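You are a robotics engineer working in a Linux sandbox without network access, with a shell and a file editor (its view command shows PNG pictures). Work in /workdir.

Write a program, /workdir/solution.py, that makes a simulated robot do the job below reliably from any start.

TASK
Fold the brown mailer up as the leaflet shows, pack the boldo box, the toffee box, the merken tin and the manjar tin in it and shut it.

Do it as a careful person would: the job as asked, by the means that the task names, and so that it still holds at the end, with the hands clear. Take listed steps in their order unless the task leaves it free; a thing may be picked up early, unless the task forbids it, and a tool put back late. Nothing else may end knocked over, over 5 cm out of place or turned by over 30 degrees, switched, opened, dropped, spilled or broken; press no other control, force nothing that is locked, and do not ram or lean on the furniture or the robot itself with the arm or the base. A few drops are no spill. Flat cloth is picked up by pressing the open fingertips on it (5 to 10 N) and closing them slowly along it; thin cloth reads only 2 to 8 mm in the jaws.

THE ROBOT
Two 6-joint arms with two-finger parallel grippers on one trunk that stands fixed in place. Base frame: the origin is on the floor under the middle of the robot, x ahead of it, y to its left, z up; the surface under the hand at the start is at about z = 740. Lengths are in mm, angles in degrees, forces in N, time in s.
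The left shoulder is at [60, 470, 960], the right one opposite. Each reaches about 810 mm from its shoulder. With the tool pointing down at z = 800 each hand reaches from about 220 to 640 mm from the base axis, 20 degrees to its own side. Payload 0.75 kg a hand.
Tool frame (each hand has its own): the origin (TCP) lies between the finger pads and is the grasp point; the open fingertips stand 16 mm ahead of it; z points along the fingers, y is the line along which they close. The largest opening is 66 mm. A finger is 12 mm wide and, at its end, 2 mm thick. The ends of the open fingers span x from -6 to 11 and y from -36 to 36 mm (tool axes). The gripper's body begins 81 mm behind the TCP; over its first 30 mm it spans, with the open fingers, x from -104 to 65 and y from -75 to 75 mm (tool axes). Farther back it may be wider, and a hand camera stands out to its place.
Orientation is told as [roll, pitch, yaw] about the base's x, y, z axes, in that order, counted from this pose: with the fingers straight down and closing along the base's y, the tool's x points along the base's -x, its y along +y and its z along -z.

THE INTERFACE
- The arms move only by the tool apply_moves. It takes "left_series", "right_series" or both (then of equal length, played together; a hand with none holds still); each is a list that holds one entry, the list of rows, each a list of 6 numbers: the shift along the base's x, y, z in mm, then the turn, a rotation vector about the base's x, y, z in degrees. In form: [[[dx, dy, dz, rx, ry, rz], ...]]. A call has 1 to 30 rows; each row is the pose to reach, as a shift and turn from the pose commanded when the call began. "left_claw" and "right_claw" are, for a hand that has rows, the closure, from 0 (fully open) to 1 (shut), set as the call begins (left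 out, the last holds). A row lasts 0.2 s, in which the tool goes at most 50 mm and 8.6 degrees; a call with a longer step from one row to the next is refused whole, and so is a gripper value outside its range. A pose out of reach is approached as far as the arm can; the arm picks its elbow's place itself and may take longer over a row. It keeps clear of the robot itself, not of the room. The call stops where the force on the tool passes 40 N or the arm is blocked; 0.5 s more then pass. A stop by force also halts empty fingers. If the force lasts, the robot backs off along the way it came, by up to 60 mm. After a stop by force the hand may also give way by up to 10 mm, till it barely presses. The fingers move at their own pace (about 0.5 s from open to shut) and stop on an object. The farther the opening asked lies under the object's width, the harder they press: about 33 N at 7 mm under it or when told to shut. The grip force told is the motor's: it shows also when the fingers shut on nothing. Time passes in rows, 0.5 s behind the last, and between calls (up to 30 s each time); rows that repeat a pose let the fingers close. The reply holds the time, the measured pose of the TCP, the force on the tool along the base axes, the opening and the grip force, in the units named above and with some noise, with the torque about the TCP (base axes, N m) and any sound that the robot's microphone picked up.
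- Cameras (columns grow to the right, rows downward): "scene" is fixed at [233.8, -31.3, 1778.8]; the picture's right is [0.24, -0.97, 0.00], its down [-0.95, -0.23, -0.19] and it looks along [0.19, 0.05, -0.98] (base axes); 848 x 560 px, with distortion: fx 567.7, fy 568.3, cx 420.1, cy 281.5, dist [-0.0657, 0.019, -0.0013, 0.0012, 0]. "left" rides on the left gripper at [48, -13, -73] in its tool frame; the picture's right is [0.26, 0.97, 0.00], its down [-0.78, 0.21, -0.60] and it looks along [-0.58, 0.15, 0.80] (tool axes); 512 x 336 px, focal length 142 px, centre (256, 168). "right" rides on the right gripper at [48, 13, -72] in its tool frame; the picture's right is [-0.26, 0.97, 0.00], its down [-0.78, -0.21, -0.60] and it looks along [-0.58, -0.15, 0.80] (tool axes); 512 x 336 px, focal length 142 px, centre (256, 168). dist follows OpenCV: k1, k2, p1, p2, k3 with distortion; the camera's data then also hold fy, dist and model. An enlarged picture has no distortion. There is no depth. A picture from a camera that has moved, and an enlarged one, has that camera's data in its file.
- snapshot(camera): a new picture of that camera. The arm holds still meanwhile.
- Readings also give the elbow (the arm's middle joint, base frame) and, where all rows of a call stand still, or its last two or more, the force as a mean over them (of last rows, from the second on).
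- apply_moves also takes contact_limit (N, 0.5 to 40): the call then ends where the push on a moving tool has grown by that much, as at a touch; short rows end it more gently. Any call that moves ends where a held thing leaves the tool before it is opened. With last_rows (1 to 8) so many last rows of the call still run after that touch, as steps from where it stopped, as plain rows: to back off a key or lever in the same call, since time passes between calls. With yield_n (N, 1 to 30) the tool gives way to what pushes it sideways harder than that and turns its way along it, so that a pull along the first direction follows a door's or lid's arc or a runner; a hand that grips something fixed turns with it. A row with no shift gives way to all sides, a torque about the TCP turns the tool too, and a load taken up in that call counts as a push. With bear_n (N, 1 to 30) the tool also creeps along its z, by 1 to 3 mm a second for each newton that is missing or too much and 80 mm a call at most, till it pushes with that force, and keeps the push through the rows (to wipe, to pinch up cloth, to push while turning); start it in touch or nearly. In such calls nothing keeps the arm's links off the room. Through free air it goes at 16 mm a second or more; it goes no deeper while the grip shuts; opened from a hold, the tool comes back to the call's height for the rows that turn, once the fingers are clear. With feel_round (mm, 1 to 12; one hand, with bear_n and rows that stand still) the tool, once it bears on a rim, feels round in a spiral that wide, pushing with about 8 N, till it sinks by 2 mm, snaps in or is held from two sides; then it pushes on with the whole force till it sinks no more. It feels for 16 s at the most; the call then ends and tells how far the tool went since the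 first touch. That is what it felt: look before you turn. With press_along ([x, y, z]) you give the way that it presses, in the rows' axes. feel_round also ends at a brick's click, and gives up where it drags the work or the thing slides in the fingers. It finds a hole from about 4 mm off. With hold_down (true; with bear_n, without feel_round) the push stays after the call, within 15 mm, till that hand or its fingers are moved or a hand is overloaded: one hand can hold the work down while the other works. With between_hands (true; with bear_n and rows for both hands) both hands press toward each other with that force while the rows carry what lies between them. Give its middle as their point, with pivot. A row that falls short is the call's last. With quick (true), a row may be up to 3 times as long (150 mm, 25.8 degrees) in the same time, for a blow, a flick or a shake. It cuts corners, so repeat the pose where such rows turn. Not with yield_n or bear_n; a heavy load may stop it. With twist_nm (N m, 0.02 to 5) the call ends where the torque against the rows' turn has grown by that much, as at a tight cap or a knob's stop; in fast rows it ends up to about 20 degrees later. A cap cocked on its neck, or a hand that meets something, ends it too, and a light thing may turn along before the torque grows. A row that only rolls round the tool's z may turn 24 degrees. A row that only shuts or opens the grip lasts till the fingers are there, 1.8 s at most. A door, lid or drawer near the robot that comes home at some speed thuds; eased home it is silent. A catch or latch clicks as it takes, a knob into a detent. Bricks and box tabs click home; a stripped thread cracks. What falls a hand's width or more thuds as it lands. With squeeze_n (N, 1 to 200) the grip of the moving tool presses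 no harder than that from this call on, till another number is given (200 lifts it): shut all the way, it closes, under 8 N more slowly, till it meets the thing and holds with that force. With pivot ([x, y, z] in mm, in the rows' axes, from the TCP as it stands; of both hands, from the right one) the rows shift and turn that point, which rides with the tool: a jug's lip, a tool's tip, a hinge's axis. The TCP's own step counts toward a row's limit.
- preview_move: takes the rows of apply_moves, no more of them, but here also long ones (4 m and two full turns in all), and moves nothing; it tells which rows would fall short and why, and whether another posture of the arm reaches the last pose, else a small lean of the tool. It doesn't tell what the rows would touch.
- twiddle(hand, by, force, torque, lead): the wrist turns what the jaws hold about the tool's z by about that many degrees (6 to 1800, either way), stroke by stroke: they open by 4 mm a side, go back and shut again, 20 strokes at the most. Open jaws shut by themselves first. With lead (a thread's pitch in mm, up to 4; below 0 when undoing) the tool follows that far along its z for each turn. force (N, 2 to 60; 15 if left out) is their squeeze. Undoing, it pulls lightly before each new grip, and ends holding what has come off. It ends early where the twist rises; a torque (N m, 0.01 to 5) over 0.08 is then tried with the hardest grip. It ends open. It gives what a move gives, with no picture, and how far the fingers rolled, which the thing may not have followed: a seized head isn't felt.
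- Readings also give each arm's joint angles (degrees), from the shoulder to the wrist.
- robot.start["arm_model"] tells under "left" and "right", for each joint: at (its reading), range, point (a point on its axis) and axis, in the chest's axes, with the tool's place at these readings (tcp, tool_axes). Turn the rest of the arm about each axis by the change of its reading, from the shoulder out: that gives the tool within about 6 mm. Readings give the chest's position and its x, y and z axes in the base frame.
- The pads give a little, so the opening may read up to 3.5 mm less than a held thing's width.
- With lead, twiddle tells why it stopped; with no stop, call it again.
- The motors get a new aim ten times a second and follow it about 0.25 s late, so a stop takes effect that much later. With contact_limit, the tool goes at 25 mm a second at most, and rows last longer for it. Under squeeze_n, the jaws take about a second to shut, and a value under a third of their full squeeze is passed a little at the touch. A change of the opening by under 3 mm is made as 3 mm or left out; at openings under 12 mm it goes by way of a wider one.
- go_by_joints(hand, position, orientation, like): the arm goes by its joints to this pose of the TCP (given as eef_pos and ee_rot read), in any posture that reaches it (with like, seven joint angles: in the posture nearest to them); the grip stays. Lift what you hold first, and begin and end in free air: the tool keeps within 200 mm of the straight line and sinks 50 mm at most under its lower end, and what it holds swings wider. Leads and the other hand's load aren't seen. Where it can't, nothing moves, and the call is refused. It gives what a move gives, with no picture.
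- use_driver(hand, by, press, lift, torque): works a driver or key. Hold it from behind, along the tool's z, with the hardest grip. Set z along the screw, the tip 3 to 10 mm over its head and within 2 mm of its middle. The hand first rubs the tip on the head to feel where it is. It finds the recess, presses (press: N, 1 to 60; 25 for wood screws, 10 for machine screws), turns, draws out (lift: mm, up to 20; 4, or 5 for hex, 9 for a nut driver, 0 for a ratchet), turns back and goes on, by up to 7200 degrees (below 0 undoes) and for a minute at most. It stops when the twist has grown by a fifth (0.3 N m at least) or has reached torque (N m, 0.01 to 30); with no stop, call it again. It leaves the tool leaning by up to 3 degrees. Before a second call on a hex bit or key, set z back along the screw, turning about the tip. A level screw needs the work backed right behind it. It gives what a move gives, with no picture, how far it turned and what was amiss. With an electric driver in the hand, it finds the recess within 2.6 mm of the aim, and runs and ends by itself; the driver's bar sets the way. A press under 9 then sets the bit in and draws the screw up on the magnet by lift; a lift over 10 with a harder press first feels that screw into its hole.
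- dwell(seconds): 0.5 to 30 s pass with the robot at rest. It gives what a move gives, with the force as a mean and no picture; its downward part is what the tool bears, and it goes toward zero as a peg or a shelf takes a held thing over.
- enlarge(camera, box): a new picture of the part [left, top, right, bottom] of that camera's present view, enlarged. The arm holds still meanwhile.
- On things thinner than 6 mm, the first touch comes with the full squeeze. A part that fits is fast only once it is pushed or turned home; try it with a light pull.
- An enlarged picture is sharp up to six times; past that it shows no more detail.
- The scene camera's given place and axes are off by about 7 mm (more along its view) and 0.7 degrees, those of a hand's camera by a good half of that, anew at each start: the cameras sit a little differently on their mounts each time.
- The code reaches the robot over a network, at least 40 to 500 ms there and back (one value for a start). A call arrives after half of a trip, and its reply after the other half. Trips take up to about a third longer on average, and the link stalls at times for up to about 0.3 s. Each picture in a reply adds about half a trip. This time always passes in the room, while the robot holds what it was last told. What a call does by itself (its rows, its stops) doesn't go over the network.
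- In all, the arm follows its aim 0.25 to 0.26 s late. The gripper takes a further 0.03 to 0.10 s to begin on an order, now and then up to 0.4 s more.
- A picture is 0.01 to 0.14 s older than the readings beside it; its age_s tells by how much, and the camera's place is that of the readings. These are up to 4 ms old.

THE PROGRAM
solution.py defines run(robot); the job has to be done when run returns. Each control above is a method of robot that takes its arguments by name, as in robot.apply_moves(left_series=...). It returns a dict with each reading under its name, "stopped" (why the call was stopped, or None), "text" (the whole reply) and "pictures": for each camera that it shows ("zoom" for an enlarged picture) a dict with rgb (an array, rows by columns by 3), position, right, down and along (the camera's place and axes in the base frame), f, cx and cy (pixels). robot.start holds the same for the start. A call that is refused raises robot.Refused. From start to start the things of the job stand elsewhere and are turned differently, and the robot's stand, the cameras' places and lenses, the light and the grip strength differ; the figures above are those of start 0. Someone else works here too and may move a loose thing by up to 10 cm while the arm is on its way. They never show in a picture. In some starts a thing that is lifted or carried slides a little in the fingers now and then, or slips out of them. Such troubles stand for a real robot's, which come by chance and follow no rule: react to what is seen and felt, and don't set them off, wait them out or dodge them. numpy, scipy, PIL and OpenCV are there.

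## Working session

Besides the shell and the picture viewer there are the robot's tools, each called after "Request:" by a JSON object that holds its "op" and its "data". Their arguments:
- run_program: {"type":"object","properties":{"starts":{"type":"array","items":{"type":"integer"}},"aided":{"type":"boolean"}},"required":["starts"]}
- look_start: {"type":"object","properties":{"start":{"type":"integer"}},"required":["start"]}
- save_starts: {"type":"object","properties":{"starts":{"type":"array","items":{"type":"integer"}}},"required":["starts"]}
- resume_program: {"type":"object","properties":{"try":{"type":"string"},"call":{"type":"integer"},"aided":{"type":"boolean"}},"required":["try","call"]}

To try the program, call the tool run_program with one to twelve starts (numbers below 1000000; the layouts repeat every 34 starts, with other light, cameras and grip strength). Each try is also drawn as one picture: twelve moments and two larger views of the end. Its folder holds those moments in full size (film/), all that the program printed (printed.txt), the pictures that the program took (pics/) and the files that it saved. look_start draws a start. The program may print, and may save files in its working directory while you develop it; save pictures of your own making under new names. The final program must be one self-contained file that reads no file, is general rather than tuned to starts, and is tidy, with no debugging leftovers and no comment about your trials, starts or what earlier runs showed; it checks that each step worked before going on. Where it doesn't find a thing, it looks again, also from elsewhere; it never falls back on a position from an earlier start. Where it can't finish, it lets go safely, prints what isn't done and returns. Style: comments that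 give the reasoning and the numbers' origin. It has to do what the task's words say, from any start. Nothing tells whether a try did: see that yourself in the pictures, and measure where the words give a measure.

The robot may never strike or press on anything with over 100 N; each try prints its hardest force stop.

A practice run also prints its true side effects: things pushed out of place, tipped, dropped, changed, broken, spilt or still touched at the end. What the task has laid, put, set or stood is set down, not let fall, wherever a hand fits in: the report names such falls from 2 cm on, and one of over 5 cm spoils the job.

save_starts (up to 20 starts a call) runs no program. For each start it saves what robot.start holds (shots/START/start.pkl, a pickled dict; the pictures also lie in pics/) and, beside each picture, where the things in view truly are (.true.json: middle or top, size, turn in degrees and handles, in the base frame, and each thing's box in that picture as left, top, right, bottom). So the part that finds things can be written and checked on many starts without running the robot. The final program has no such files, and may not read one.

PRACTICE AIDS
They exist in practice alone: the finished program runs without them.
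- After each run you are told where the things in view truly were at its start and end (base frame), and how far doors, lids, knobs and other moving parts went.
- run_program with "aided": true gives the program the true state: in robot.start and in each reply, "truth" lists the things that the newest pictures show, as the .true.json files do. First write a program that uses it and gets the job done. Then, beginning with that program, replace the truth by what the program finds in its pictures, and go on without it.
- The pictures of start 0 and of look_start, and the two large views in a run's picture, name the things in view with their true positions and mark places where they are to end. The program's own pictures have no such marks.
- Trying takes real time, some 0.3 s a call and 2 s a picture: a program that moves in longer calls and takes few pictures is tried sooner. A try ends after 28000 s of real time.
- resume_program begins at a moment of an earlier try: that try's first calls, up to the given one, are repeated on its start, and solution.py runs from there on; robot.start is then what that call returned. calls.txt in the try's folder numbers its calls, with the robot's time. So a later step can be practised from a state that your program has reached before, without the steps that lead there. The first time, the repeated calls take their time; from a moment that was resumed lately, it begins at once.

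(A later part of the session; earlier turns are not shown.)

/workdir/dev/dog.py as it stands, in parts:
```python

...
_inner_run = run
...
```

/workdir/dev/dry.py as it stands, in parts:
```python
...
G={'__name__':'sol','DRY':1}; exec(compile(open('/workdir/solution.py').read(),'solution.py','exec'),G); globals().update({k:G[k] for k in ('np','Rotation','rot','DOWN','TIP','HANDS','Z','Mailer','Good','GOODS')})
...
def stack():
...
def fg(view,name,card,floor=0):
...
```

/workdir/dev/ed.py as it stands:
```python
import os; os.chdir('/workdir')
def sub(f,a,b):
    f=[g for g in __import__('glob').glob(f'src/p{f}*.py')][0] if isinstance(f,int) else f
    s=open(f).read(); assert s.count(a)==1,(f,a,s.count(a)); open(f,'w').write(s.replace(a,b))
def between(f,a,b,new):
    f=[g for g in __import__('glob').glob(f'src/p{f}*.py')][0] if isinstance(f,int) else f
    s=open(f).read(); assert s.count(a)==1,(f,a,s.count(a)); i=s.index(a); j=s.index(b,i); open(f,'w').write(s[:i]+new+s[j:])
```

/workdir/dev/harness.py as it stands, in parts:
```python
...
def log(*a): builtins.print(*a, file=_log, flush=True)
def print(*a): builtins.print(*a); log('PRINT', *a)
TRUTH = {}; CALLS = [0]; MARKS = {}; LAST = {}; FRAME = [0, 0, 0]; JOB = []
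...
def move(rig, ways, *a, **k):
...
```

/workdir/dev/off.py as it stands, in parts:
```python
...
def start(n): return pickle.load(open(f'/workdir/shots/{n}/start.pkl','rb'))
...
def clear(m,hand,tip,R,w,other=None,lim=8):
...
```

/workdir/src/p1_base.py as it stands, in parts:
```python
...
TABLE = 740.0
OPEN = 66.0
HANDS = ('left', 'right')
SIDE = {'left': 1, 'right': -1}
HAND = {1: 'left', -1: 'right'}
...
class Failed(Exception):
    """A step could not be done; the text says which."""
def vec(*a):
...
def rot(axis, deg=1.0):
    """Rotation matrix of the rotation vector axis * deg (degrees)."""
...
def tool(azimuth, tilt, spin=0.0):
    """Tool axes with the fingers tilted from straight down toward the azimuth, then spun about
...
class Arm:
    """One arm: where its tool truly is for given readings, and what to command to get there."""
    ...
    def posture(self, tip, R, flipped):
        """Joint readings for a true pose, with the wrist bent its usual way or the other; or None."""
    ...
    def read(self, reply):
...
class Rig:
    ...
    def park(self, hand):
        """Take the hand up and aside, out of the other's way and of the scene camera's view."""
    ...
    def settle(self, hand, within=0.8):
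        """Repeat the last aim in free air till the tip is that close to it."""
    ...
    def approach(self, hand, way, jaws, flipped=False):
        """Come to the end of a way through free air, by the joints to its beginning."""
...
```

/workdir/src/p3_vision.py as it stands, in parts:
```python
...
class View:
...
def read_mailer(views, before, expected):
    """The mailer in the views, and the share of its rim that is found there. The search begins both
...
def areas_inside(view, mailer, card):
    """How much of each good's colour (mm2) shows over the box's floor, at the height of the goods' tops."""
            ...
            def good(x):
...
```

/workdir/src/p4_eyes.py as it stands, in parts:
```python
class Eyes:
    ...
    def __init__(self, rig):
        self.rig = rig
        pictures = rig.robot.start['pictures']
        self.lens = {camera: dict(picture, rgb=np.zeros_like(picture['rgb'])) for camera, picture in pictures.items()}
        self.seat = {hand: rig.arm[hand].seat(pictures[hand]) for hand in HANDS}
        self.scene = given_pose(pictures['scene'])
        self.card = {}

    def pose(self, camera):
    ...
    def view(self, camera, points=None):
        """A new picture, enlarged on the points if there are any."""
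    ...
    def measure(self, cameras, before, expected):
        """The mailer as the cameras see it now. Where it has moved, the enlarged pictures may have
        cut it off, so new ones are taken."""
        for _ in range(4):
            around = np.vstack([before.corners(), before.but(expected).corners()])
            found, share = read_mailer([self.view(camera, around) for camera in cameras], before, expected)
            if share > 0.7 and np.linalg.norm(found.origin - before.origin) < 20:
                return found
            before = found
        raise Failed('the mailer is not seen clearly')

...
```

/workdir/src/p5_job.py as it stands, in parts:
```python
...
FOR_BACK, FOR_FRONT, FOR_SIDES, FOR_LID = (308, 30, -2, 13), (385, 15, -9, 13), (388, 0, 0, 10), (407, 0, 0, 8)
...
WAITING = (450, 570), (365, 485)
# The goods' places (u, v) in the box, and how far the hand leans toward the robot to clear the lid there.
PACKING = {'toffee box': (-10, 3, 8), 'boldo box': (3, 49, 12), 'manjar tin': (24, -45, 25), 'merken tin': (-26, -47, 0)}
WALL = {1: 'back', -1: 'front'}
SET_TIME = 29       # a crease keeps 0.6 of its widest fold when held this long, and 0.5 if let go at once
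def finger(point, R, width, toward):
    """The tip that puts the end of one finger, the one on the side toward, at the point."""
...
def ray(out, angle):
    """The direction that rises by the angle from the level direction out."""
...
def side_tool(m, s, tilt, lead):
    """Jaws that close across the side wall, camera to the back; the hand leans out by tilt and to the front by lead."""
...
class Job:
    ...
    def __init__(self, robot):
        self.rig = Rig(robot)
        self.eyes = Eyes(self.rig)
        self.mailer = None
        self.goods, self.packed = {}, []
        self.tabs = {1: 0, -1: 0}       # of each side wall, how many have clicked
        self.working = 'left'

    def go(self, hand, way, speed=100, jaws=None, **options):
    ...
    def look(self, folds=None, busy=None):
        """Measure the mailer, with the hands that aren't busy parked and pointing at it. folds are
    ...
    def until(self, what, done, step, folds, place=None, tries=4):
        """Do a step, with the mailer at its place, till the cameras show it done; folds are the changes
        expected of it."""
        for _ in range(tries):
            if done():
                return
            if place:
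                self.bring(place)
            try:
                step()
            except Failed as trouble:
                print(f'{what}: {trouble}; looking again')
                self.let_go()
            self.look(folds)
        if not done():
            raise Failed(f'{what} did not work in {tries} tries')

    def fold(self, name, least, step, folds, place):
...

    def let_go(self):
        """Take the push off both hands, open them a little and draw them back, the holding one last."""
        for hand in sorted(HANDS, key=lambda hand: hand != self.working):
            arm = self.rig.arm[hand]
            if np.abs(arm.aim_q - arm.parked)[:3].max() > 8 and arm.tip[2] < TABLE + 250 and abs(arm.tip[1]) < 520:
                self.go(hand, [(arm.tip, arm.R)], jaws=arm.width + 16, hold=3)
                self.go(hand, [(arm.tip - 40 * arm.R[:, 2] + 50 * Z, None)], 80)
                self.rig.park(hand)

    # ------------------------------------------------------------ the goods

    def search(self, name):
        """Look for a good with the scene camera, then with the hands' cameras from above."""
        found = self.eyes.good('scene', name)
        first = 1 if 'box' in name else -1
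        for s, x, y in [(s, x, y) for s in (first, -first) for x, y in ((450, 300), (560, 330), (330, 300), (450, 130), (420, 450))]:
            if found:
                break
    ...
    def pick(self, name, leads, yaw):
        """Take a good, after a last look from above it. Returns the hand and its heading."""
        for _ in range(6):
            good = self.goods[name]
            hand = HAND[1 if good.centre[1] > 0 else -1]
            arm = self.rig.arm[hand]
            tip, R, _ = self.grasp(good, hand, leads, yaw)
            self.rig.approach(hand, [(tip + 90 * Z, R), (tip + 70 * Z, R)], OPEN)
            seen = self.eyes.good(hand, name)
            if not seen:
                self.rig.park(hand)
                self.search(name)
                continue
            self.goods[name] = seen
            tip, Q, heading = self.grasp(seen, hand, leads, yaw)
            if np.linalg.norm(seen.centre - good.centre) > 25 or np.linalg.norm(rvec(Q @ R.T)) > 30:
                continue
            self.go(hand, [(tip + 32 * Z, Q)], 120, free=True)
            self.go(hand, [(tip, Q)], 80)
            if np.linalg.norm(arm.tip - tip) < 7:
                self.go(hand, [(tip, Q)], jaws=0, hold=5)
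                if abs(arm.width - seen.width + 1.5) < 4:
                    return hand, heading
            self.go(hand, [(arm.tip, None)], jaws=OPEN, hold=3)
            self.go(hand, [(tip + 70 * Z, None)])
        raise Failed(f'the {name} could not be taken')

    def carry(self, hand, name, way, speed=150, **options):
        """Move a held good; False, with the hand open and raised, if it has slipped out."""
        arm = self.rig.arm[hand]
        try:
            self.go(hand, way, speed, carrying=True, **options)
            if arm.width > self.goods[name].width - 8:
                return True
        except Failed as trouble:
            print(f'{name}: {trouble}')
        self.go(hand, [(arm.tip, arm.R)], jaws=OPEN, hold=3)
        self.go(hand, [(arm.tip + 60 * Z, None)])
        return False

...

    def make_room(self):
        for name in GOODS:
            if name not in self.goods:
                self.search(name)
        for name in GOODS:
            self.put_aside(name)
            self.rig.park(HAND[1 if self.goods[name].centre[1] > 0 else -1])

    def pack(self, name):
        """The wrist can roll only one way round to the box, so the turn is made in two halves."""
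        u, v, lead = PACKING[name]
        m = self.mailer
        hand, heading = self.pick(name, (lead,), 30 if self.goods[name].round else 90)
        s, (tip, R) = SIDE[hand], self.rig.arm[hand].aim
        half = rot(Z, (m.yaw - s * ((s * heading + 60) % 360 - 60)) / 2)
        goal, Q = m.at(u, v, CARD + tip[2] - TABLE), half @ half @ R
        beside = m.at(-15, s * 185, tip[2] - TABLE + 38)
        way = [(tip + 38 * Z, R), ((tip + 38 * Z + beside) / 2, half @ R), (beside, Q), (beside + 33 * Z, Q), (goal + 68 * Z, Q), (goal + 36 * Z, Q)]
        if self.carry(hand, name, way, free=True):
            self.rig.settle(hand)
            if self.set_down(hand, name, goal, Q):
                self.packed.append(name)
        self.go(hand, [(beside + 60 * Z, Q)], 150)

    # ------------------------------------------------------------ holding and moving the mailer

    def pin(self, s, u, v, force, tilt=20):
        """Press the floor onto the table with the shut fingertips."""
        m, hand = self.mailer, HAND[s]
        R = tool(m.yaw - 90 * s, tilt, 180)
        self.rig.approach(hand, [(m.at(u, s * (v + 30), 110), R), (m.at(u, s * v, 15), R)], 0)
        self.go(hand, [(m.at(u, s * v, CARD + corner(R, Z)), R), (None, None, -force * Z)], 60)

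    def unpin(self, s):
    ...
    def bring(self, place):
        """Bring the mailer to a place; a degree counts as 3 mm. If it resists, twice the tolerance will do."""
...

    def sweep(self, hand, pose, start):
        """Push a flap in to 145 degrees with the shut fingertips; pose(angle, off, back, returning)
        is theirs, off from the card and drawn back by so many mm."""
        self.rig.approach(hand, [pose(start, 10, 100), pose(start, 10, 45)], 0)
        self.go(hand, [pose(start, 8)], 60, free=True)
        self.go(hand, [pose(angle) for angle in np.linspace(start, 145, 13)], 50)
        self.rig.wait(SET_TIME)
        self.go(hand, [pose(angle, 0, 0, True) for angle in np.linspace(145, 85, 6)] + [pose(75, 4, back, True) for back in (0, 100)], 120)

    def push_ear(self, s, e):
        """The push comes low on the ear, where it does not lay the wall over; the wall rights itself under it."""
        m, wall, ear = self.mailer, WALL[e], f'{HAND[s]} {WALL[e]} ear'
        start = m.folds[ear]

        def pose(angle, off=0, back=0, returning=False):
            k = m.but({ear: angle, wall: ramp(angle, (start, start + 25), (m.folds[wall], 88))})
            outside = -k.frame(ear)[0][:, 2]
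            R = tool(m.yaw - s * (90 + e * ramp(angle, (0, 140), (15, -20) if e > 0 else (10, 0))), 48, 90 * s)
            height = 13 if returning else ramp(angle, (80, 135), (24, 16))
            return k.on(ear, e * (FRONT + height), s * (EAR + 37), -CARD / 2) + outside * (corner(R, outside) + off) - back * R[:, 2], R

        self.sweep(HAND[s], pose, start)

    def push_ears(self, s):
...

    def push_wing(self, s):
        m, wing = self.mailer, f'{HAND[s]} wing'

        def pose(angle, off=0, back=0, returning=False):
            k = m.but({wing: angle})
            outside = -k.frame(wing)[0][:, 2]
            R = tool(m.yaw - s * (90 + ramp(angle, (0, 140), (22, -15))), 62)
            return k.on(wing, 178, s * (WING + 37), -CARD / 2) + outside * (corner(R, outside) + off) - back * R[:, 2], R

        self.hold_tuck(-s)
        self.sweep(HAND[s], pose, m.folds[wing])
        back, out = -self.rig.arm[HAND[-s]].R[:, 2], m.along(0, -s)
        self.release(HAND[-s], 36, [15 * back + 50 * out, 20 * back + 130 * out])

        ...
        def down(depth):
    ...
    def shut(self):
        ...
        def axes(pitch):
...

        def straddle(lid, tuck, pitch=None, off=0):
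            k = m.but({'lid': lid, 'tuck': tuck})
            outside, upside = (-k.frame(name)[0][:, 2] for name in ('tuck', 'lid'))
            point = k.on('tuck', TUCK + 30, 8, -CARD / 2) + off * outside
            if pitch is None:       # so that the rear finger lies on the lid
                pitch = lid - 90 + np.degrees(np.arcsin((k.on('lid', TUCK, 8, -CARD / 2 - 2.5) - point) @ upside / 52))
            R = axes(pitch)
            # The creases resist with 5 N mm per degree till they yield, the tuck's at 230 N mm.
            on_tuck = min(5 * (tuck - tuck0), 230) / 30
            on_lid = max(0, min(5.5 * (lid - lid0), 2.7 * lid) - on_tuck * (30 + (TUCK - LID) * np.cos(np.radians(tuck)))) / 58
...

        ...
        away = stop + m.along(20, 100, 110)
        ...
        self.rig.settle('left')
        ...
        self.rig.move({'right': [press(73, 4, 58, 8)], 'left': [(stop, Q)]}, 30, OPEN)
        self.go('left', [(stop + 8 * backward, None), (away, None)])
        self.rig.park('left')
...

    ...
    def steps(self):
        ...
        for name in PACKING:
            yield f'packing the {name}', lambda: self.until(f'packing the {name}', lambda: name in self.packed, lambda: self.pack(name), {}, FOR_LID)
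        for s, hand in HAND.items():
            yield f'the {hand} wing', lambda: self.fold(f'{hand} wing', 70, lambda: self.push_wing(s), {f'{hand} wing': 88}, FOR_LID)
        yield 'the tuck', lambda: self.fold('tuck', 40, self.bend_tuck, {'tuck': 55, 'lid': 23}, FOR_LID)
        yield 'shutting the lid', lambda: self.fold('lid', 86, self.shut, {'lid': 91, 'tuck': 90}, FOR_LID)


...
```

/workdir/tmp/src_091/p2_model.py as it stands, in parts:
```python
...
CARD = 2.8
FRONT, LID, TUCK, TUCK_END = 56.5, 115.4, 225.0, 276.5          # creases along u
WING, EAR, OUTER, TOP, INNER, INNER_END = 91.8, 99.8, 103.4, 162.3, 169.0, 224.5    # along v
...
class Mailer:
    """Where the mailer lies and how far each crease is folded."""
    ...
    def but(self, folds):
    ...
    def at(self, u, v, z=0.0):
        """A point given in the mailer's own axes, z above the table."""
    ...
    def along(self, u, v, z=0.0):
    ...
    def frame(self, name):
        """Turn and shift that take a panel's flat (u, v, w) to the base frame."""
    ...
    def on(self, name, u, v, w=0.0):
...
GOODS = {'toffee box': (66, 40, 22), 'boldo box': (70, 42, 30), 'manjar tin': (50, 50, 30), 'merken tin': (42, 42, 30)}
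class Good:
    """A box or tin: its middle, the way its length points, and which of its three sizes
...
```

```bash
cd /workdir; python3 - <<'E'
exec(open('/workdir/dev/ed.py').read())
sub(4,"        self.card = {}\n","        self.card = {}          # the card's colour in each camera\n        self.packed = []        # the goods last seen in the box\n")
between(4,"            found, share = read_mailer([self.view","            before = found",'''            views = {camera: self.view(camera, around) for camera in cameras}
            found, share = read_mailer(list(views.values()), before, expected)
            if share > 0.7 and np.linalg.norm(found.origin - before.origin) < 20:
                # The smallest top shows 750 mm2 of its colour; the red tin's rim adds up to 450 of yellow.
                areas = [areas_inside(view, found, self.card[camera]) for camera, view in views.items()]
                self.packed = [name for name in GOODS if np.median([area[name] for area in areas]) > 500]
                return found
''')
between(5,"# The goods' places (u, v) in the box","WALL = {1","""# The fingers need 18 mm beside a side wall, which leaves the goods little room. So each is lowered where
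# there is room all round (u, v) and then slid on (u, v), the boldo box pushing the toffee box to the end.
# The last number is how far the hand leans toward the robot to clear the lid.
PACKING = {'toffee box': ((0, 38), (0, 38), 10), 'boldo box': ((0, -20), (0, 12), 10),
           'manjar tin': ((10, -46), (27, -46), 25), 'merken tin': ((-27, -45), (-25, -45), 0)}
""")
sub(5,"        self.goods, self.packed = {}, []\n","        self.goods = {}\n        self.holding = False            # whether the working hand has a good\n")
between(5,"    def let_go(self):","    # ------------------------------------------------------------ the goods",'''    def let_go(self):
        """Set down what is carried, take the push off both hands, open them a little and draw them
        back, the working one first."""
        for hand in sorted(HANDS, key=lambda hand: hand != self.working):
            arm = self.rig.arm[hand]
            while self.holding and arm.width > 15 and arm.aim[0][2] > max(TABLE + 8, arm.tip[2] - 6):
                self.go(hand, [(arm.aim[0] - 8 * Z, None)], 40)
            self.holding = False
            if np.abs(arm.aim_q - arm.parked)[:3].max() > 8 and arm.tip[2] < TABLE + 250 and abs(arm.tip[1]) < 520:
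                self.go(hand, [(arm.tip, arm.R)], jaws=arm.width + 16, hold=3)
                self.go(hand, [(arm.tip - 40 * arm.R[:, 2] + 50 * Z, None)], 80)
                self.rig.park(hand)

''')
sub(5,"                if abs(arm.width - seen.width + 1.5) < 4:\n","                self.holding = abs(arm.width - seen.width + 1.5) < 4\n                if self.holding:\n")
between(5,"    def carry(self, hand, name, way","    def make_room(self):",'''    def carry(self, hand, way, speed=150, **options):
        width = self.rig.arm[hand].width
        self.go(hand, way, speed, carrying=True, **options)
        if self.rig.arm[hand].width < width - 6:
            raise Failed('it has slipped out')

    def set_down(self, hand, tip, R):
        """Lower the good till it stands, open just enough to free it, and rise."""
        arm = self.rig.arm[hand]
        self.carry(hand, [(tip, R), (tip, R, -3 * Z)], 60)
        self.holding = False
        self.go(hand, [(arm.tip, None)], jaws=arm.width + 8, hold=4)
        self.go(hand, [(arm.tip + 75 * Z, R)], 120)

    def put_aside(self, name):
        """Set a good on the nearest waiting place that leaves room for the fingers (100 mm to the next
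        good). It is carried just over the others' tops."""
        hand, _ = self.pick(name, (0, 12, -12, 24, -24, 34, -34), 180)
        s, good, (tip, R) = SIDE[hand], self.goods[name], self.rig.arm[hand].aim
        others = [other.centre[:2] for other in self.goods.values() if other is not good]
        spots = [vec(x, s * y, tip[2]) for x in np.linspace(*WAITING[0], 5) for y in np.linspace(*WAITING[1], 5)]
        goal = max((p for p in spots if self.rig.arm[hand].posture(p + 75 * Z, R, False) is not None), default=spots[0],
                   key=lambda p: min(100, *np.linalg.norm(others - p[:2], axis=1)) - 0.01 * np.linalg.norm(p[:2] - (470, s * 380)))
        self.carry(hand, [(tip + 38 * Z, R), (goal + 38 * Z, R)])
        self.set_down(hand, goal, R)
        self.goods[name] = Good(name, (*goal[:2], good.centre[2]), good.yaw, good.order)
        self.rig.park(hand)

    def waits(self, name):
        x, y, _ = self.goods[name].centre
        return all(low - 5 < value < high + 5 for value, (low, high) in zip((x, abs(y)), WAITING))

''')
between(5,"        for name in GOODS:\n            self.put_aside(name)","    # ------------------------------------------------------------ holding and moving",'''        for name in GOODS:
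            self.until(f'putting the {name} aside', lambda: self.waits(name), lambda: self.put_aside(name), None, tries=5)

    def pack(self, name):
        """The wrist can roll only one way round to the box, so the turn is made in two halves."""
        (u, v), final, lead = PACKING[name]
        m = self.mailer
        hand, heading = self.pick(name, (lead,), 30 if self.goods[name].round else 90)
        arm, s = self.rig.arm[hand], SIDE[hand]
        tip, R = arm.aim
        half = rot(Z, (m.yaw - s * ((s * heading + 60) % 360 - 60)) / 2)
        z, Q = CARD + tip[2] - TABLE, half @ half @ R
        beside = m.at(-15, s * 185, z + 35)
        way = [(tip + 38 * Z, R), ((tip + 38 * Z + beside) / 2, half @ R), (beside, Q), (beside + 33 * Z, Q), (m.at(u, v, z + 68), Q)]
        self.carry(hand, way)
        # If it lands on something, the places round about are tried, and then others along the box.
        for du, dv in [(0, 0), (0, -7), (0, 7), (-6, 0), (6, 0)] + [(0, other - v) for other in (-46, -15, 15, 46)]:
            self.carry(hand, [(m.at(u + du, v + dv, z + 38), Q)], free=True)
            self.rig.settle(hand, 1.2)
            self.carry(hand, [(m.at(u + du, v + dv, z + 2), Q)], 50)
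            if arm.tip[2] < TABLE + z + 11:
                goal = m.at(*(final if abs(dv) < 8 else (u, v + dv)), z)
                self.carry(hand, [(goal + 2 * Z, Q)], 40)
                self.set_down(hand, goal, Q)
                return self.go(hand, [(beside + 60 * Z, Q)], 150)
            self.carry(hand, [(m.at(u + du, v + dv, z + 38), Q)])
        self.carry(hand, way[::-1])
        raise Failed('there is no room for it')

''')
sub(5,'''        """Do a step, with the mailer at its place, till the cameras show it done; folds are the changes
        expected of it."""''','''        """Do a step, with the mailer at its place, till it is seen to be done. folds are the changes
        expected of it; None if it has nothing to do with the mailer."""''')
sub(5,"            self.look(folds)\n        if not done():","            if folds is not None:\n                self.look(folds)\n        if not done():")
sub(5,"lambda: name in self.packed,","lambda: name in self.eyes.packed,")
# wings
sub(5,'''    def sweep(self, hand, pose, start):
        """Push a flap in to 145 degrees with the shut fingertips;''','''    def sweep(self, hand, pose, start, top):
        """Push a flap in to the angle top with the shut fingertips;''')
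sub(5,"np.linspace(start, 145, 13)","np.linspace(start, top, 13)")
sub(5,"np.linspace(145, 85, 6)","np.linspace(top, 85, 6)")
sub(5,"        self.sweep(HAND[s], pose, start)\n","        self.sweep(HAND[s], pose, start, 145)\n")
sub(5,"pose, m.folds[wing])\n","pose, m.folds[wing], 154)\n")
sub(5,"    def push_wing(self, s):\n","    def push_wing(self, s):\n        \"\"\"A wing that stays under 86 degrees catches on the side wall when the lid comes down.\"\"\"\n")
sub(5,"self.fold(f'{hand} wing', 70, lambda: self.push_wing(s), {f'{hand} wing': 88}","self.fold(f'{hand} wing', 80, lambda: self.push_wing(s), {f'{hand} wing': 91}")
# shut
between(5,"        def straddle(lid, tuck, pitch=None, off=0):","        self.go('left', [(stop + 8 * backward",'''        def straddle(lid, tuck, pitch=None, off=0, reach=30):
            k = m.but({'lid': lid, 'tuck': tuck})
            outside, upside = (-k.frame(name)[0][:, 2] for name in ('tuck', 'lid'))
            point = k.on('tuck', TUCK + reach, 8, -CARD / 2) + off * outside
            if pitch is None:       # so that the rear finger lies on the lid
                pitch = lid - 90 + np.degrees(np.arcsin((k.on('lid', TUCK, 8, -CARD / 2 - 2.5) - point) @ upside / 52))
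            R = axes(pitch)
            # The creases resist with 5 N mm per degree till they yield, the tuck's at 230 N mm.
            on_tuck = min(5 * (tuck - tuck0), 230) / 30
            on_lid = max(0, min(5.5 * (lid - lid0), 2.7 * lid) - on_tuck * (30 + (TUCK - LID) * np.cos(np.radians(tuck)))) / 58
            return finger(point + 7 * abs(outside @ R[:, 0]) * outside, R, 52, -backward), R, -on_tuck * outside - on_lid * upside

        def press(lid, force, reach, pitch, up=0):
            R = axes(pitch)
            return finger(m.but({'lid': lid}).on('lid', LID + reach, 8, -CARD / 2) + (2.5 + up) * Z, R, OPEN, backward), R, -force * Z

        def follow(way, stopped=True, jaws=None):
            """A millimetre at the fingers is a degree at the lid, so each miss is made up for, 14 mm at most."""
            for _ in range(3):
                ways = {'right': [(tip + bias, R, push) for tip, R, push in way]}
                if stopped:
                    ways['left'] = [(stop, Q, -max(0, push @ backward - 1.5) * backward) for _, _, push in way]
                self.rig.move(ways, 30, jaws)
                way, miss = way[-1:], way[-1][0] - self.rig.arm['right'].tip
                if np.linalg.norm(miss) < 2.5:
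                    break
                bias[:] = (bias + 0.7 * miss) / max(1, np.linalg.norm(bias + 0.7 * miss) / 14)

        low, bias = max(46, lid0 - 4), np.zeros(3)
        tip, R, _ = straddle(lid0, tuck0, 0, 10)
        self.rig.approach('right', [(tip + m.along(-20, -70, 25), R), (tip, R)], 52)
        self.rig.settle('right')
        follow([straddle(lid0 + share * (low - lid0), tuck0 + 15 * share, 0) for share in np.linspace(0, 1, 5)], False)
        stop, Q = m.at(FRONT + 12.4, 14, 48), rot(m.along(0, 1), 13) @ tool(m.yaw - 90, 46, -90)
        away = stop + m.along(20, 120, 100)
        self.rig.approach('left', [(away, Q), (stop + 12 * backward, Q)], 0)
        self.rig.settle('left')
        self.go('left', [(stop, Q)], 30)
        for steps in (((low, tuck0 + 22, -4), (low, 90, -8)), ((low + 1, 100), (low + 4, 114)), ((56, 114), (61, 114)), ((69, 107),), ((75, 103, None, 0, 22),)):
            follow([straddle(*step) for step in steps])
        self.rig.move({'right': [press(76, 4, 58, 5)], 'left': [(stop, Q)]}, 30, OPEN)
''')
sub(5,"self.shut, {'lid': 91, 'tuck': 90}, FOR_LID)","self.shut, {'lid': 91, 'tuck': 90}, None)")
E
cd dev; cat dry.py | head -80
```

```text
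"""dry.py starts...: ../solution.py on a kinematic stand-in; catches exceptions, reach errors and near hits"""
import os,pickle,sys,json,collections
N=int(sys.argv[1]); os.makedirs(f'/workdir/tmp/dry{N}',exist_ok=True); os.chdir(f'/workdir/tmp/dry{N}')
G={'__name__':'sol','DRY':1}; exec(compile(open('/workdir/solution.py').read(),'solution.py','exec'),G); globals().update({k:G[k] for k in ('np','Rotation','rot','DOWN','TIP','HANDS','Z','Mailer','Good','GOODS')})
O={}; exec(open('/workdir/dev/off.py').read(),O); HITS={}; LOW=[]; FULL=os.environ.get('FULL')
S=O['start'](N); T={t['name']:t for t in json.load(open(f'/workdir/shots/{N}/pics/000_scene.true.json'))['things']}
for k in range(N%34,200,34):
    if os.path.exists(f'/workdir/shots/{k}'): T={t['name']:t for t in json.load(open(f'/workdir/shots/{k}/pics/000_scene.true.json'))['things']}|T
def stack():
    f=sys._getframe(); out=[]
    while f: out.append(f); f=f.f_back
    return {f.f_code.co_name:f for f in out[::-1]}
def where():
    st=stack(); names=[k for k in st if hasattr(G['Job'],k) and k not in('go','until','fold','carry','insist')]
    return '/'.join(f'{k}' for k in names[-2:])+f':{st[names[-1]].f_lineno}'+('(swing)' if 'swing' in st else '')
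def check(s,h,swing=False):
    job=G['JOB'][0]; a=s.arm[h]; tip,R=a.chain(s.q[h])[:2]; other=[k for k in HANDS if k!=h][0]; hits={}
    if job.mailer is None: return
    H={k:tip+p@R.T for k,p in O['hull'](s.w[h],h).items()}; P=np.vstack(list(H.values()))
    if 'prepare' not in stack() and 'pack' not in stack(): LOW.append(P[P[:,2]<790])
    d=np.maximum(P[:,0]-195,P[:,2]-853).min()
    if d<0: hits['base']=d
    for k,p in H.items():
        if not k.startswith('fing') and p[:,2].min()<746: hits[k+'/table']=p[:,2].min()-740
    held=stack().get('pick') or stack().get('carry') or stack().get('set_down'); held=held and held.f_locals['name']
    for n,g in job.goods.items():
        if n!=held and n not in job.packed:
            L=np.abs((P-g.centre)@rot(Z,g.yaw))-np.array([g.length,g.width,g.height])/2; d=np.linalg.norm(L.clip(0),axis=1).min()
            if d<8: hits[n]=d
    if held and 'carry' in stack():
        for n,g in job.goods.items():
            if n!=held and n not in job.packed and np.linalg.norm((g.centre-tip)[:2])<60 and tip[2]-job.goods[held].height+14<g.centre[2]+g.height/2+3: hits['load/'+n]=np.linalg.norm((g.centre-tip)[:2])
    t2,R2=s.arm[other].chain(s.q[other])[:2]
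    if np.linalg.norm(t2-tip)<330:
        from scipy.spatial import cKDTree
        d=cKDTree(np.vstack([t2+p@R2.T for p in O['hull'](s.w[other],other).values()])).query(P)[0].min()
        if d<25: hits['hands']=d
    if swing or FULL:
        for c in filter(None,O['clear'](job.mailer,h,tip,R,s.w[h],lim=6).split(', ')):
            k,d=c.rsplit(' ',1)
            if swing or not k.startswith('fing'): hits[k]=int(d)
    for k,d in hits.items():
        e=HITS.setdefault((where(),h[0]),{}); e[k]=min(e.get(k,99),int(d))
class Fake:
    n=0; rows=0; calls=collections.Counter()
    class Refused(Exception): pass
    def __init__(s):
        s.start=S; s.arm={h:G['Arm'](h,S) for h in HANDS}
        s.cmd={h:(a.command[0]-a.command[1]@TIP,a.command[1]) for h,a in s.arm.items()}; s.w={h:a.width for h,a in s.arm.items()}; s.q={h:a.q for h,a in s.arm.items()}
    def reply(s,kind,text=''):
        s.calls[kind]+=1; r={'text':text,'stopped':None,'pictures':dict(S['pictures'],zoom=S['pictures']['left'])}
        for h,a in s.arm.items():
            p,R=a.chain(s.q[h])[:2]; r[h+'_eef_pos']=p-R@TIP; r[h+'_ee_rot']=Rotation.from_matrix(R@DOWN.T).as_euler('xyz',degrees=True)
            r[h+'_joint angles']=np.insert(s.q[h],2,0); r[h+'_contact_force']=[0,0,0]; r[h+'_wrist_torque']=[0,0,0]; r[h+'_gripper_width']=s.w[h]; r[h+'_grip_force']=0
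        return r
    def apply_moves(s,**k):
        st=stack()
        for h,a in s.arm.items():
            if h+'_series' not in k: continue
            p0,R0=s.cmd[h]; s.rows+=len(k[h+'_series'][0])
            if h+'_claw' in k: s.w[h]=66*(1-k[h+'_claw'])
            if 'pick' in st and s.w[h]<1: s.w[h]=G['JOB'][0].goods[st['pick'].f_locals['name']].width-1.5
            if 'tilt_wall' in st and k.get('squeeze_n')==20: s.w[h]=51
            for row in np.array(k[h+'_series'][0]):
                p,R=p0+row[:3],rot(row[3:])@R0; q=a.solve(a.chain,p+R@TIP,R,s.q[h])
                if q is None: print('no ik',where(),h,p); continue
                if np.abs(q-s.q[h]).max()>25: HITS.setdefault((where(),h[0]),{})['fast joints']=int(np.abs(q-s.q[h]).max())
                s.q[h]=q; s.n+=1
                if s.n%3==0: check(s,h)
            s.cmd[h]=(p,R); check(s,h)
        return s.reply('move','heard: click' if 'latch' in st else '')
    def go_by_joints(s,hand,position,orientation,like):
        q0=s.q[hand]
        for k in np.linspace(0,1,7)[1:]: s.q[hand]=q0+k*(np.delete(like,2)-q0); check(s,hand,True)
        s.q[hand]=np.delete(like,2); s.cmd[hand]=(np.array(position),Rotation.from_euler('xyz',orientation,degrees=True).as_matrix()@DOWN); return s.reply('swing')
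    def __getattr__(s,k): return lambda *a,**kw: s.reply(k)
A=G['Arm']; A.PRIOR=A.PRIOR*0; A.command_for=lambda a,q,strain,drag: a.chain(q)[:2]; A.calibrate=lambda a,s: 0
t=T['brown mailer']; G['find_blank']=lambda v: (setattr(v,'card',np.ones(3)),Mailer((*t['centre'][:2],740),t['yaw']+90))[1]
G['place_camera']=lambda v,b,d: (setattr(v,'card',np.ones(3)),(v.pose,200))[1]; G['read_mailer']=lambda v,b,e: (b.but(e),1)
def fg(view,name,card,floor=0):
```

```bash
cd /workdir/dev; sed -n 80,120p dry.py; python3 - <<'E'
s=open('dry.py').read()
s=s.replace("held=stack().get('pick') or stack().get('carry') or stack().get('set_down'); held=held and held.f_locals['name']","held=stack().get('put_aside') or stack().get('pack'); held=held and held.f_locals['name']")
s=s.replace("job.packed","PACKED").replace("A.command_for=lambda a,q,strain,drag:","A.command_for=lambda a,q,strain,drag,o=None:")
s=s.replace("def fg(view,name,card,floor=0):","PACKED=[]; _pack=G['Job'].pack; G['Job'].pack=lambda j,name: (_pack(j,name),PACKED.append(name)); G['areas_inside']=lambda *a: {n:999*(n in PACKED) for n in GOODS}\ndef fg(view,name,card,floor=0):")
open('dry.py','w').write(s)
E
python3 mk.py; (timeout 400 python3 dry.py 20 > ../tmp/d20.txt 2>&1 &) ; FULL=1 timeout 500 python3 dry.py 0 | cut -c1-200 | grep -v "^(*'\?\(calibrate\|prepare\)" | tail -60
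```

```text
def fg(view,name,card,floor=0):
    g=G['JOB'][0].goods.get(name); t=T.get(name,{'centre':(450,300*(1 if 'box' in name else -1),755),'yaw':0}); return g or Good(name,t['centre'],t['yaw']),0
G['find_good']=fg
f=Fake(); G['_inner_run'](f)
L=open('log.txt').read().split('\n')
if any('Traceback' in l for l in L): print('\n'.join(L[-8:]))
print(N,dict(f.calls),'rows',f.rows)
for (w,h),d in HITS.items(): print('  ',w,h,d)
pickle.dump(np.vstack(LOW) if LOW else 0,open('low.pkl','wb'))
The mailer is folded, packed and shut.
0 {'swing': 275, 'snapshot': 39, 'enlarge': 84, 'move': 315, 'dwell': 17} rows 1948
   raise_wall/tilt_wall:1291 l {'base': -3, 'rail/table': 5, 'rail/left back ear': -13}
   end_wall/raise_wall:1323 l {'base': -3, 'rail/table': -3}
   bring/drag:1209 l {'cube/left wing': -15}
   bring/drag:1209 r {'cube/right wing': 5}
   bring/drag:1215 r {'cube/right wing': 5}
   raise_wall/tilt_wall:1295 l {'rail/table': 5, 'rail/left back ear': -13}
   end_wall/raise_wall:1315 l {'base': 0}
   end_wall/raise_wall:1316 l {'base': -1}
   push_ear/sweep:1336 r {'rail/right wing': 4, 'base': -4}
   push_ear/sweep:1334 r {'base': -7}
   push_ear/sweep:1335 r {'base': -11}
   side_wall/latch:1484 l {'rail/left inner': 2}
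   side_wall/latch:1485 l {'rail/left inner': 5}
   side_wall/latch:1486 l {'rail/left inner': 2}
   side_wall/latch:1490 l {'rail/left inner': 2}
   crease_top/pin:1169 l {'rail/lid': 4, 'rail/left wing': 4}
   crease_top/pin:1170 l {'rail/lid': 4, 'rail/left wing': 4}
   crease_top/unpin:1174 l {'rail/lid': 4, 'rail/left wing': 4}
   crease_outer/pin:1169 l {'rail/left wing': 4, 'rail/lid': 4}
   crease_outer/pin:1170 l {'rail/lid': 4, 'rail/left wing': 4}
   crease_outer/unpin:1174 l {'rail/lid': 4, 'rail/left wing': 4}
   side_wall/latch:1481 r {'cube/right wing': 4}
   side_wall/latch:1482 r {'cube/right wing': 4, 'cube/lid': 6}
   side_wall/latch:1483 r {'cube/lid': 4, 'cube/right wing': 4}
   side_wall/latch:1484 r {'cube/lid': 3, 'cube/right wing': 3, 'rail/right inner': 2}
   side_wall/latch:1485 r {'rail/right inner': 5, 'cube/lid': 3, 'cube/right wing': 3}
   side_wall/latch:1486 r {'rail/right inner': 2, 'cube/right wing': 3}
   side_wall/latch:1490 r {'rail/right inner': 2, 'cube/right wing': 3}
   side_wall/latch:1491 r {'cube/right wing': 4}
   bend_tuck:1524 l {'base': -6}
   shut:1574 l {'cube/lid': -5, 'cube/left wing': 5}
   shut:1576 l {'cube/lid': -16, 'cube/left wing': -1}
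   shut:1578 l {'cube/lid': -16, 'cube/left wing': -1}
   shut:1578 r {'cube/tuck': -14, 'rail/tuck': -25, 'motor/tuck': -1, 'rail/lid': 0}
   shut:1579 l {'cube/lid': -16, 'cube/left wing': -1}
   shut:1579 r {'rail/lid': -11, 'rail/tuck': -24, 'motor/tuck': -3}
   shut:1580 l {'cube/lid': -2, 'cube/left wing': 1}
   shut:1582 r {'rail/lid': -33, 'rail/tuck': -25, 'motor/tuck': -9}
   shut:1584 r {'rail/lid': -33, 'rail/tuck': -16, 'motor/tuck': -9, 'cube/tuck': -4}
```

```bash
cd /workdir/dev; cat ../tmp/d20.txt | cut -c1-160 | tail -22; cat > t8.py <<'E'
exec(open('off.py').read())
S=start(0); A={h:Arm(h,S) for h in HANDS}
m=Mailer((407,0,740),0,{'front':90,'back':91,'lid':23,'tuck':55}|{f'{h} {k}':v for h in HANDS for k,v in {'front ear':89,'back ear':89,'outer':90,'top':85,'inner':95,'wing':90}.items()}); backward=m.along(1,0)
def axes(pitch): return rot(m.along(0, -1), pitch) @ tool(m.yaw + 90, 22)
def straddle(lid, tuck, pitch=None, off=0, reach=30):
    k = m.but({'lid': lid, 'tuck': tuck})
    outside, upside = (-k.frame(name)[0][:, 2] for name in ('tuck', 'lid'))
    point = k.on('tuck', TUCK + reach, 8, -CARD / 2) + off * outside
    if pitch is None: pitch = lid - 90 + np.degrees(np.arcsin((k.on('lid', TUCK, 8, -CARD / 2 - 2.5) - point) @ upside / 52))
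    R = axes(pitch)
    return finger(point + 7 * abs(outside @ R[:, 0]) * outside, R, 52, -backward), R, pitch
for v,tilt,lean in ((30,35,13),(14,46,13),(14,46,20),(14,42,20)):
  stop, Q = m.at(FRONT + 12.4, v, 48), rot(m.along(0, 1), lean) @ tool(m.yaw - 90, tilt, -90); print(v,tilt,lean,A['left'].posture(stop,Q,False),A['left'].posture(stop+m.along(20,120,100),Q,False))
  for st in ((46,75,-4),(46,90,-8),(50,114),(61,114),(69,107),(75,103,None,0,22)):
    tip,R,p=straddle(*st); k=m.but({'lid':st[0],'tuck':st[1]})
    print('  ',st,round(p),'L:',clear(k,'left',stop,Q,0,('right',tip,R,52),lim=14),'| R:',clear(k,'right',tip,R,52,lim=5) if v==30 else '')
E
timeout 100 python3 t8.py
```

```text
The mailer is folded, packed and shut.
20 {'swing': 277, 'snapshot': 39, 'enlarge': 84, 'move': 306, 'dwell': 17} rows 1879
   raise_wall/tilt_wall:1291 l {'base': -3, 'rail/table': 4}
   end_wall/raise_wall:1323 l {'base': -3, 'rail/table': -2}
   end_wall/raise_wall:1325 l {'base': -3, 'rail/table': -2}
   end_wall/raise_wall:1315 l {'base': 0}
   push_ear/sweep:1334 r {'base': -7}
   push_ear/sweep:1335 r {'base': -13}
   bend_tuck:1524 l {'base': -6}
30 35 13 [34.6 55.9 56.7 41.1 61.5 20. ] [22.3 38.5 69.6 39.2 72.3 13.5]
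   (46, 75, -4) -4 L: fing+/back 0, fing+/lid 0, fing+/left wing 14, fing-/back 3, fing-/lid 3, hands 41 | R: fing+/tuck -0, fing-/lid 1
   (46, 90, -8) -8 L: fing+/back 0, fing+/lid 0, fing+/left wing 14, fing-/back 3, fing-/lid 3, hands 28 | R: fing+/tuck -0, fing-/lid -4
   (50, 114) -2 L: fing+/back 0, fing+/lid 0, fing-/back 3, fing-/lid 3, hands 26 | R: fing+/tuck -0, fing-/lid -1
   (61, 114) 9 L: fing+/back 0, fing+/lid 0, fing-/back 3, fing-/lid 3, hands 41 | R: fing+/tuck -0, fing-/lid -1
   (69, 107) 18 L: fing+/back 0, fing+/lid 0, fing-/back 3, fing-/lid 3, hands 50 | R: fing+/tuck -0, fing-/lid -1
   (75, 103, None, 0, 22) 15 L: fing+/back 0, fing+/lid 0, fing-/back 3, fing-/lid 3, hands 48 | R: fing+/front 5, fing+/tuck -0, fing-/lid -1
14 46 13 [33.6 55.7 62.7 56.2 55.7  7.7] [20.9 38.4 75.3 52.1 67.5  4.4]
   (46, 75, -4) -4 L: fing+/back -3, fing+/lid -2, fing-/back 2, fing-/lid 2, hands 44 | R: 
   (46, 90, -8) -8 L: fing+/back -3, fing+/lid -2, fing-/back 2, fing-/lid 2, hands 34 | R: 
   (50, 114) -2 L: fing+/back -3, fing+/lid -2, fing-/back 2, fing-/lid 2, hands 32 | R: 
   (61, 114) 9 L: fing+/back -3, fing+/lid -2, fing-/back 2, fing-/lid 2, hands 43 | R: 
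   (69, 107) 18 L: fing+/back -3, fing+/lid -2, fing-/back 2, fing-/lid 2, hands 48 | R: 
   (75, 103, None, 0, 22) 15 L: fing+/back -3, fing+/lid -2, fing-/back 2, fing-/lid 2, hands 47 | R: 
14 46 20 [32.6 59.6 55.9 55.7 62.8 14.4] [20.3 42.  69.7 52.  74.1 10.5]
   (46, 75, -4) -4 L: fing+/back 0, fing+/lid 0, fing-/back 4, fing-/lid 4, hands 48 | R: 
   (46, 90, -8) -8 L: fing+/back 0, fing+/lid 0, fing-/back 4, fing-/lid 4, hands 40 | R: 
   (50, 114) -2 L: fing+/back 0, fing+/lid 0, fing-/back 4, fing-/lid 4, hands 38 | R: 
   (61, 114) 9 L: fing+/back 0, fing+/lid 0, fing-/back 4, fing-/lid 4, hands 46 | R: 
   (69, 107) 18 L: fing+/back 0, fing+/lid 0, fing-/back 4, fing-/lid 4, hands 55 | R: 
   (75, 103, None, 0, 22) 15 L: fing+/back 0, fing+/lid 0, fing-/back 4, fing-/lid 4, hands 53 | R: 
14 42 20 [33.4 60.6 51.5 50.3 65.4 19.6] [21.2 42.7 66.4 47.6 76.  14.2]
   (46, 75, -4) -4 L: fing+/back 1, fing+/lid 1, fing-/back 4, fing-/lid 4, hands 43 | R: 
   (46, 90, -8) -8 L: fing+/back 1, fing+/lid 1, fing-/back 4, fing-/lid 4, hands 35 | R: 
   (50, 114) -2 L: fing+/back 1, fing+/lid 1, fing-/back 4, fing-/lid 4, hands 34 | R: 
   (61, 114) 9 L: fing+/back 1, fing+/lid 1, fing-/back 4, fing-/lid 4, hands 41 | R: 
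   (69, 107) 18 L: fing+/back 1, fing+/lid 1, fing-/back 4, fing-/lid 4, hands 51 | R: 
   (75, 103, None, 0, 22) 15 L: fing+/back 1, fing+/lid 1, fing-/back 4, fing-/lid 4, hands 49 | R: 
```

```bash
cd /workdir; python3 - <<'E'
exec(open('/workdir/dev/ed.py').read())
sub(5,"m.at(FRONT + 12.4, 14, 48), rot(m.along(0, 1), 13) @ tool(m.yaw - 90, 46, -90)","m.at(FRONT + 12.4, 12, 48), rot(m.along(0, 1), 20) @ tool(m.yaw - 90, 44, -90)")
E
cd dev; cat > x7.py <<'E'
def seen(job, hand):
    job.rig.robot.snapshot(camera='scene')
    return [round(TRUTH.get(f'{hand} {k}', {}).get('now', -99)) if TRUTH.get(f'{hand} {k}', {}).get('call') == CALLS[0] else '?' for k in ('outer', 'top', 'inner')]
def trial(job, s, tilt, lead, force, flipped, u=-15, sink=0):
    m, hand = job.mailer, HAND[s]; out = m.along(0, s); crease, length = m.at(u, s * TOP, CARD / 2), INNER_END - TOP
    R = side_tool(m, s, tilt, lead) if flipped else tool(m.yaw - 90 * s, tilt, -90 * s)
    def pad(angle, force=0, off=0):
        point = crease + (length + off) * ray(out, angle) - CARD / 2 * ray(out, angle + 90)
        return finger(point, R, OPEN, out), R, -force * ray(out, angle)
    beside, edge = pad(0, 0, 3)[0], pad(0)[0]
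    job.rig.approach(hand, [(beside + 60 * Z, R), (beside + 30 * Z, R)], OPEN, flipped)
    job.go(hand, [(beside + 10 * Z, R)], free=True)
    job.go(hand, [(beside, R), (beside, R, -5 * Z), (edge, R, -6 * Z - 5 * out)], 40, hold=2)
    job.go(hand, [(edge, R, -down * Z - force * out) for down in (6, 5, 4, 3, 2, 1)], 40, hold=1)
    e0 = m.along(0, s) @ (job.rig.arm[hand].tip - edge), job.rig.arm[hand].tip[2] - edge[2]
    job.go(hand, [pad(a, force) for a in (0, 1, 2, 3.5, 5, 10, 14)], 40, hold=3)
    e1 = m.along(0, s) @ (job.rig.arm[hand].tip - pad(14)[0]); a = seen(job, hand)
    job.go(hand, [pad(6, 0.6 * force), pad(3, 0, 3), pad(3, 0, 13), (pad(3, 0, 13)[0] + 40 * Z, None)], 60)
    log('TRIAL', hand[0], tilt, lead, force, 'flip' if flipped else 'norm', u, np.array(e0), f'{e1:.1f}', a, seen(job, hand))
def trials(job):
    job.bring(FOR_SIDES)
    for s in (1, -1):
        job.pin(-s, -22, 38, 14, 22)
        for args in ((12, -4, 8, 1), (12, 0, 8, 1), (6, 0, 8, 1), (20, 0, 8, 1), (12, 0, 13, 1), (12, 0, 5, 1), (2, 0, 8, 1), (12, -4, 8, 1, 0), (8, 0, 7, 0), (15, 0, 8, 0), (3, 0, 8, 0)):
            try: trial(job, s, *args)
            except Failed as e: log('TRIAL', args, e)
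        job.unpin(-s); job.look()
def _steps(job):
    yield 'making room', job.prepare
    yield 'trials', lambda: trials(job)
E
python3 mk.py with=x7.py LIMIT=1500; timeout 300 python3 dry.py 23 | tail
```

```text
The mailer is folded, packed and shut.
23 {'swing': 160, 'snapshot': 72, 'enlarge': 20, 'move': 156} rows 909
```

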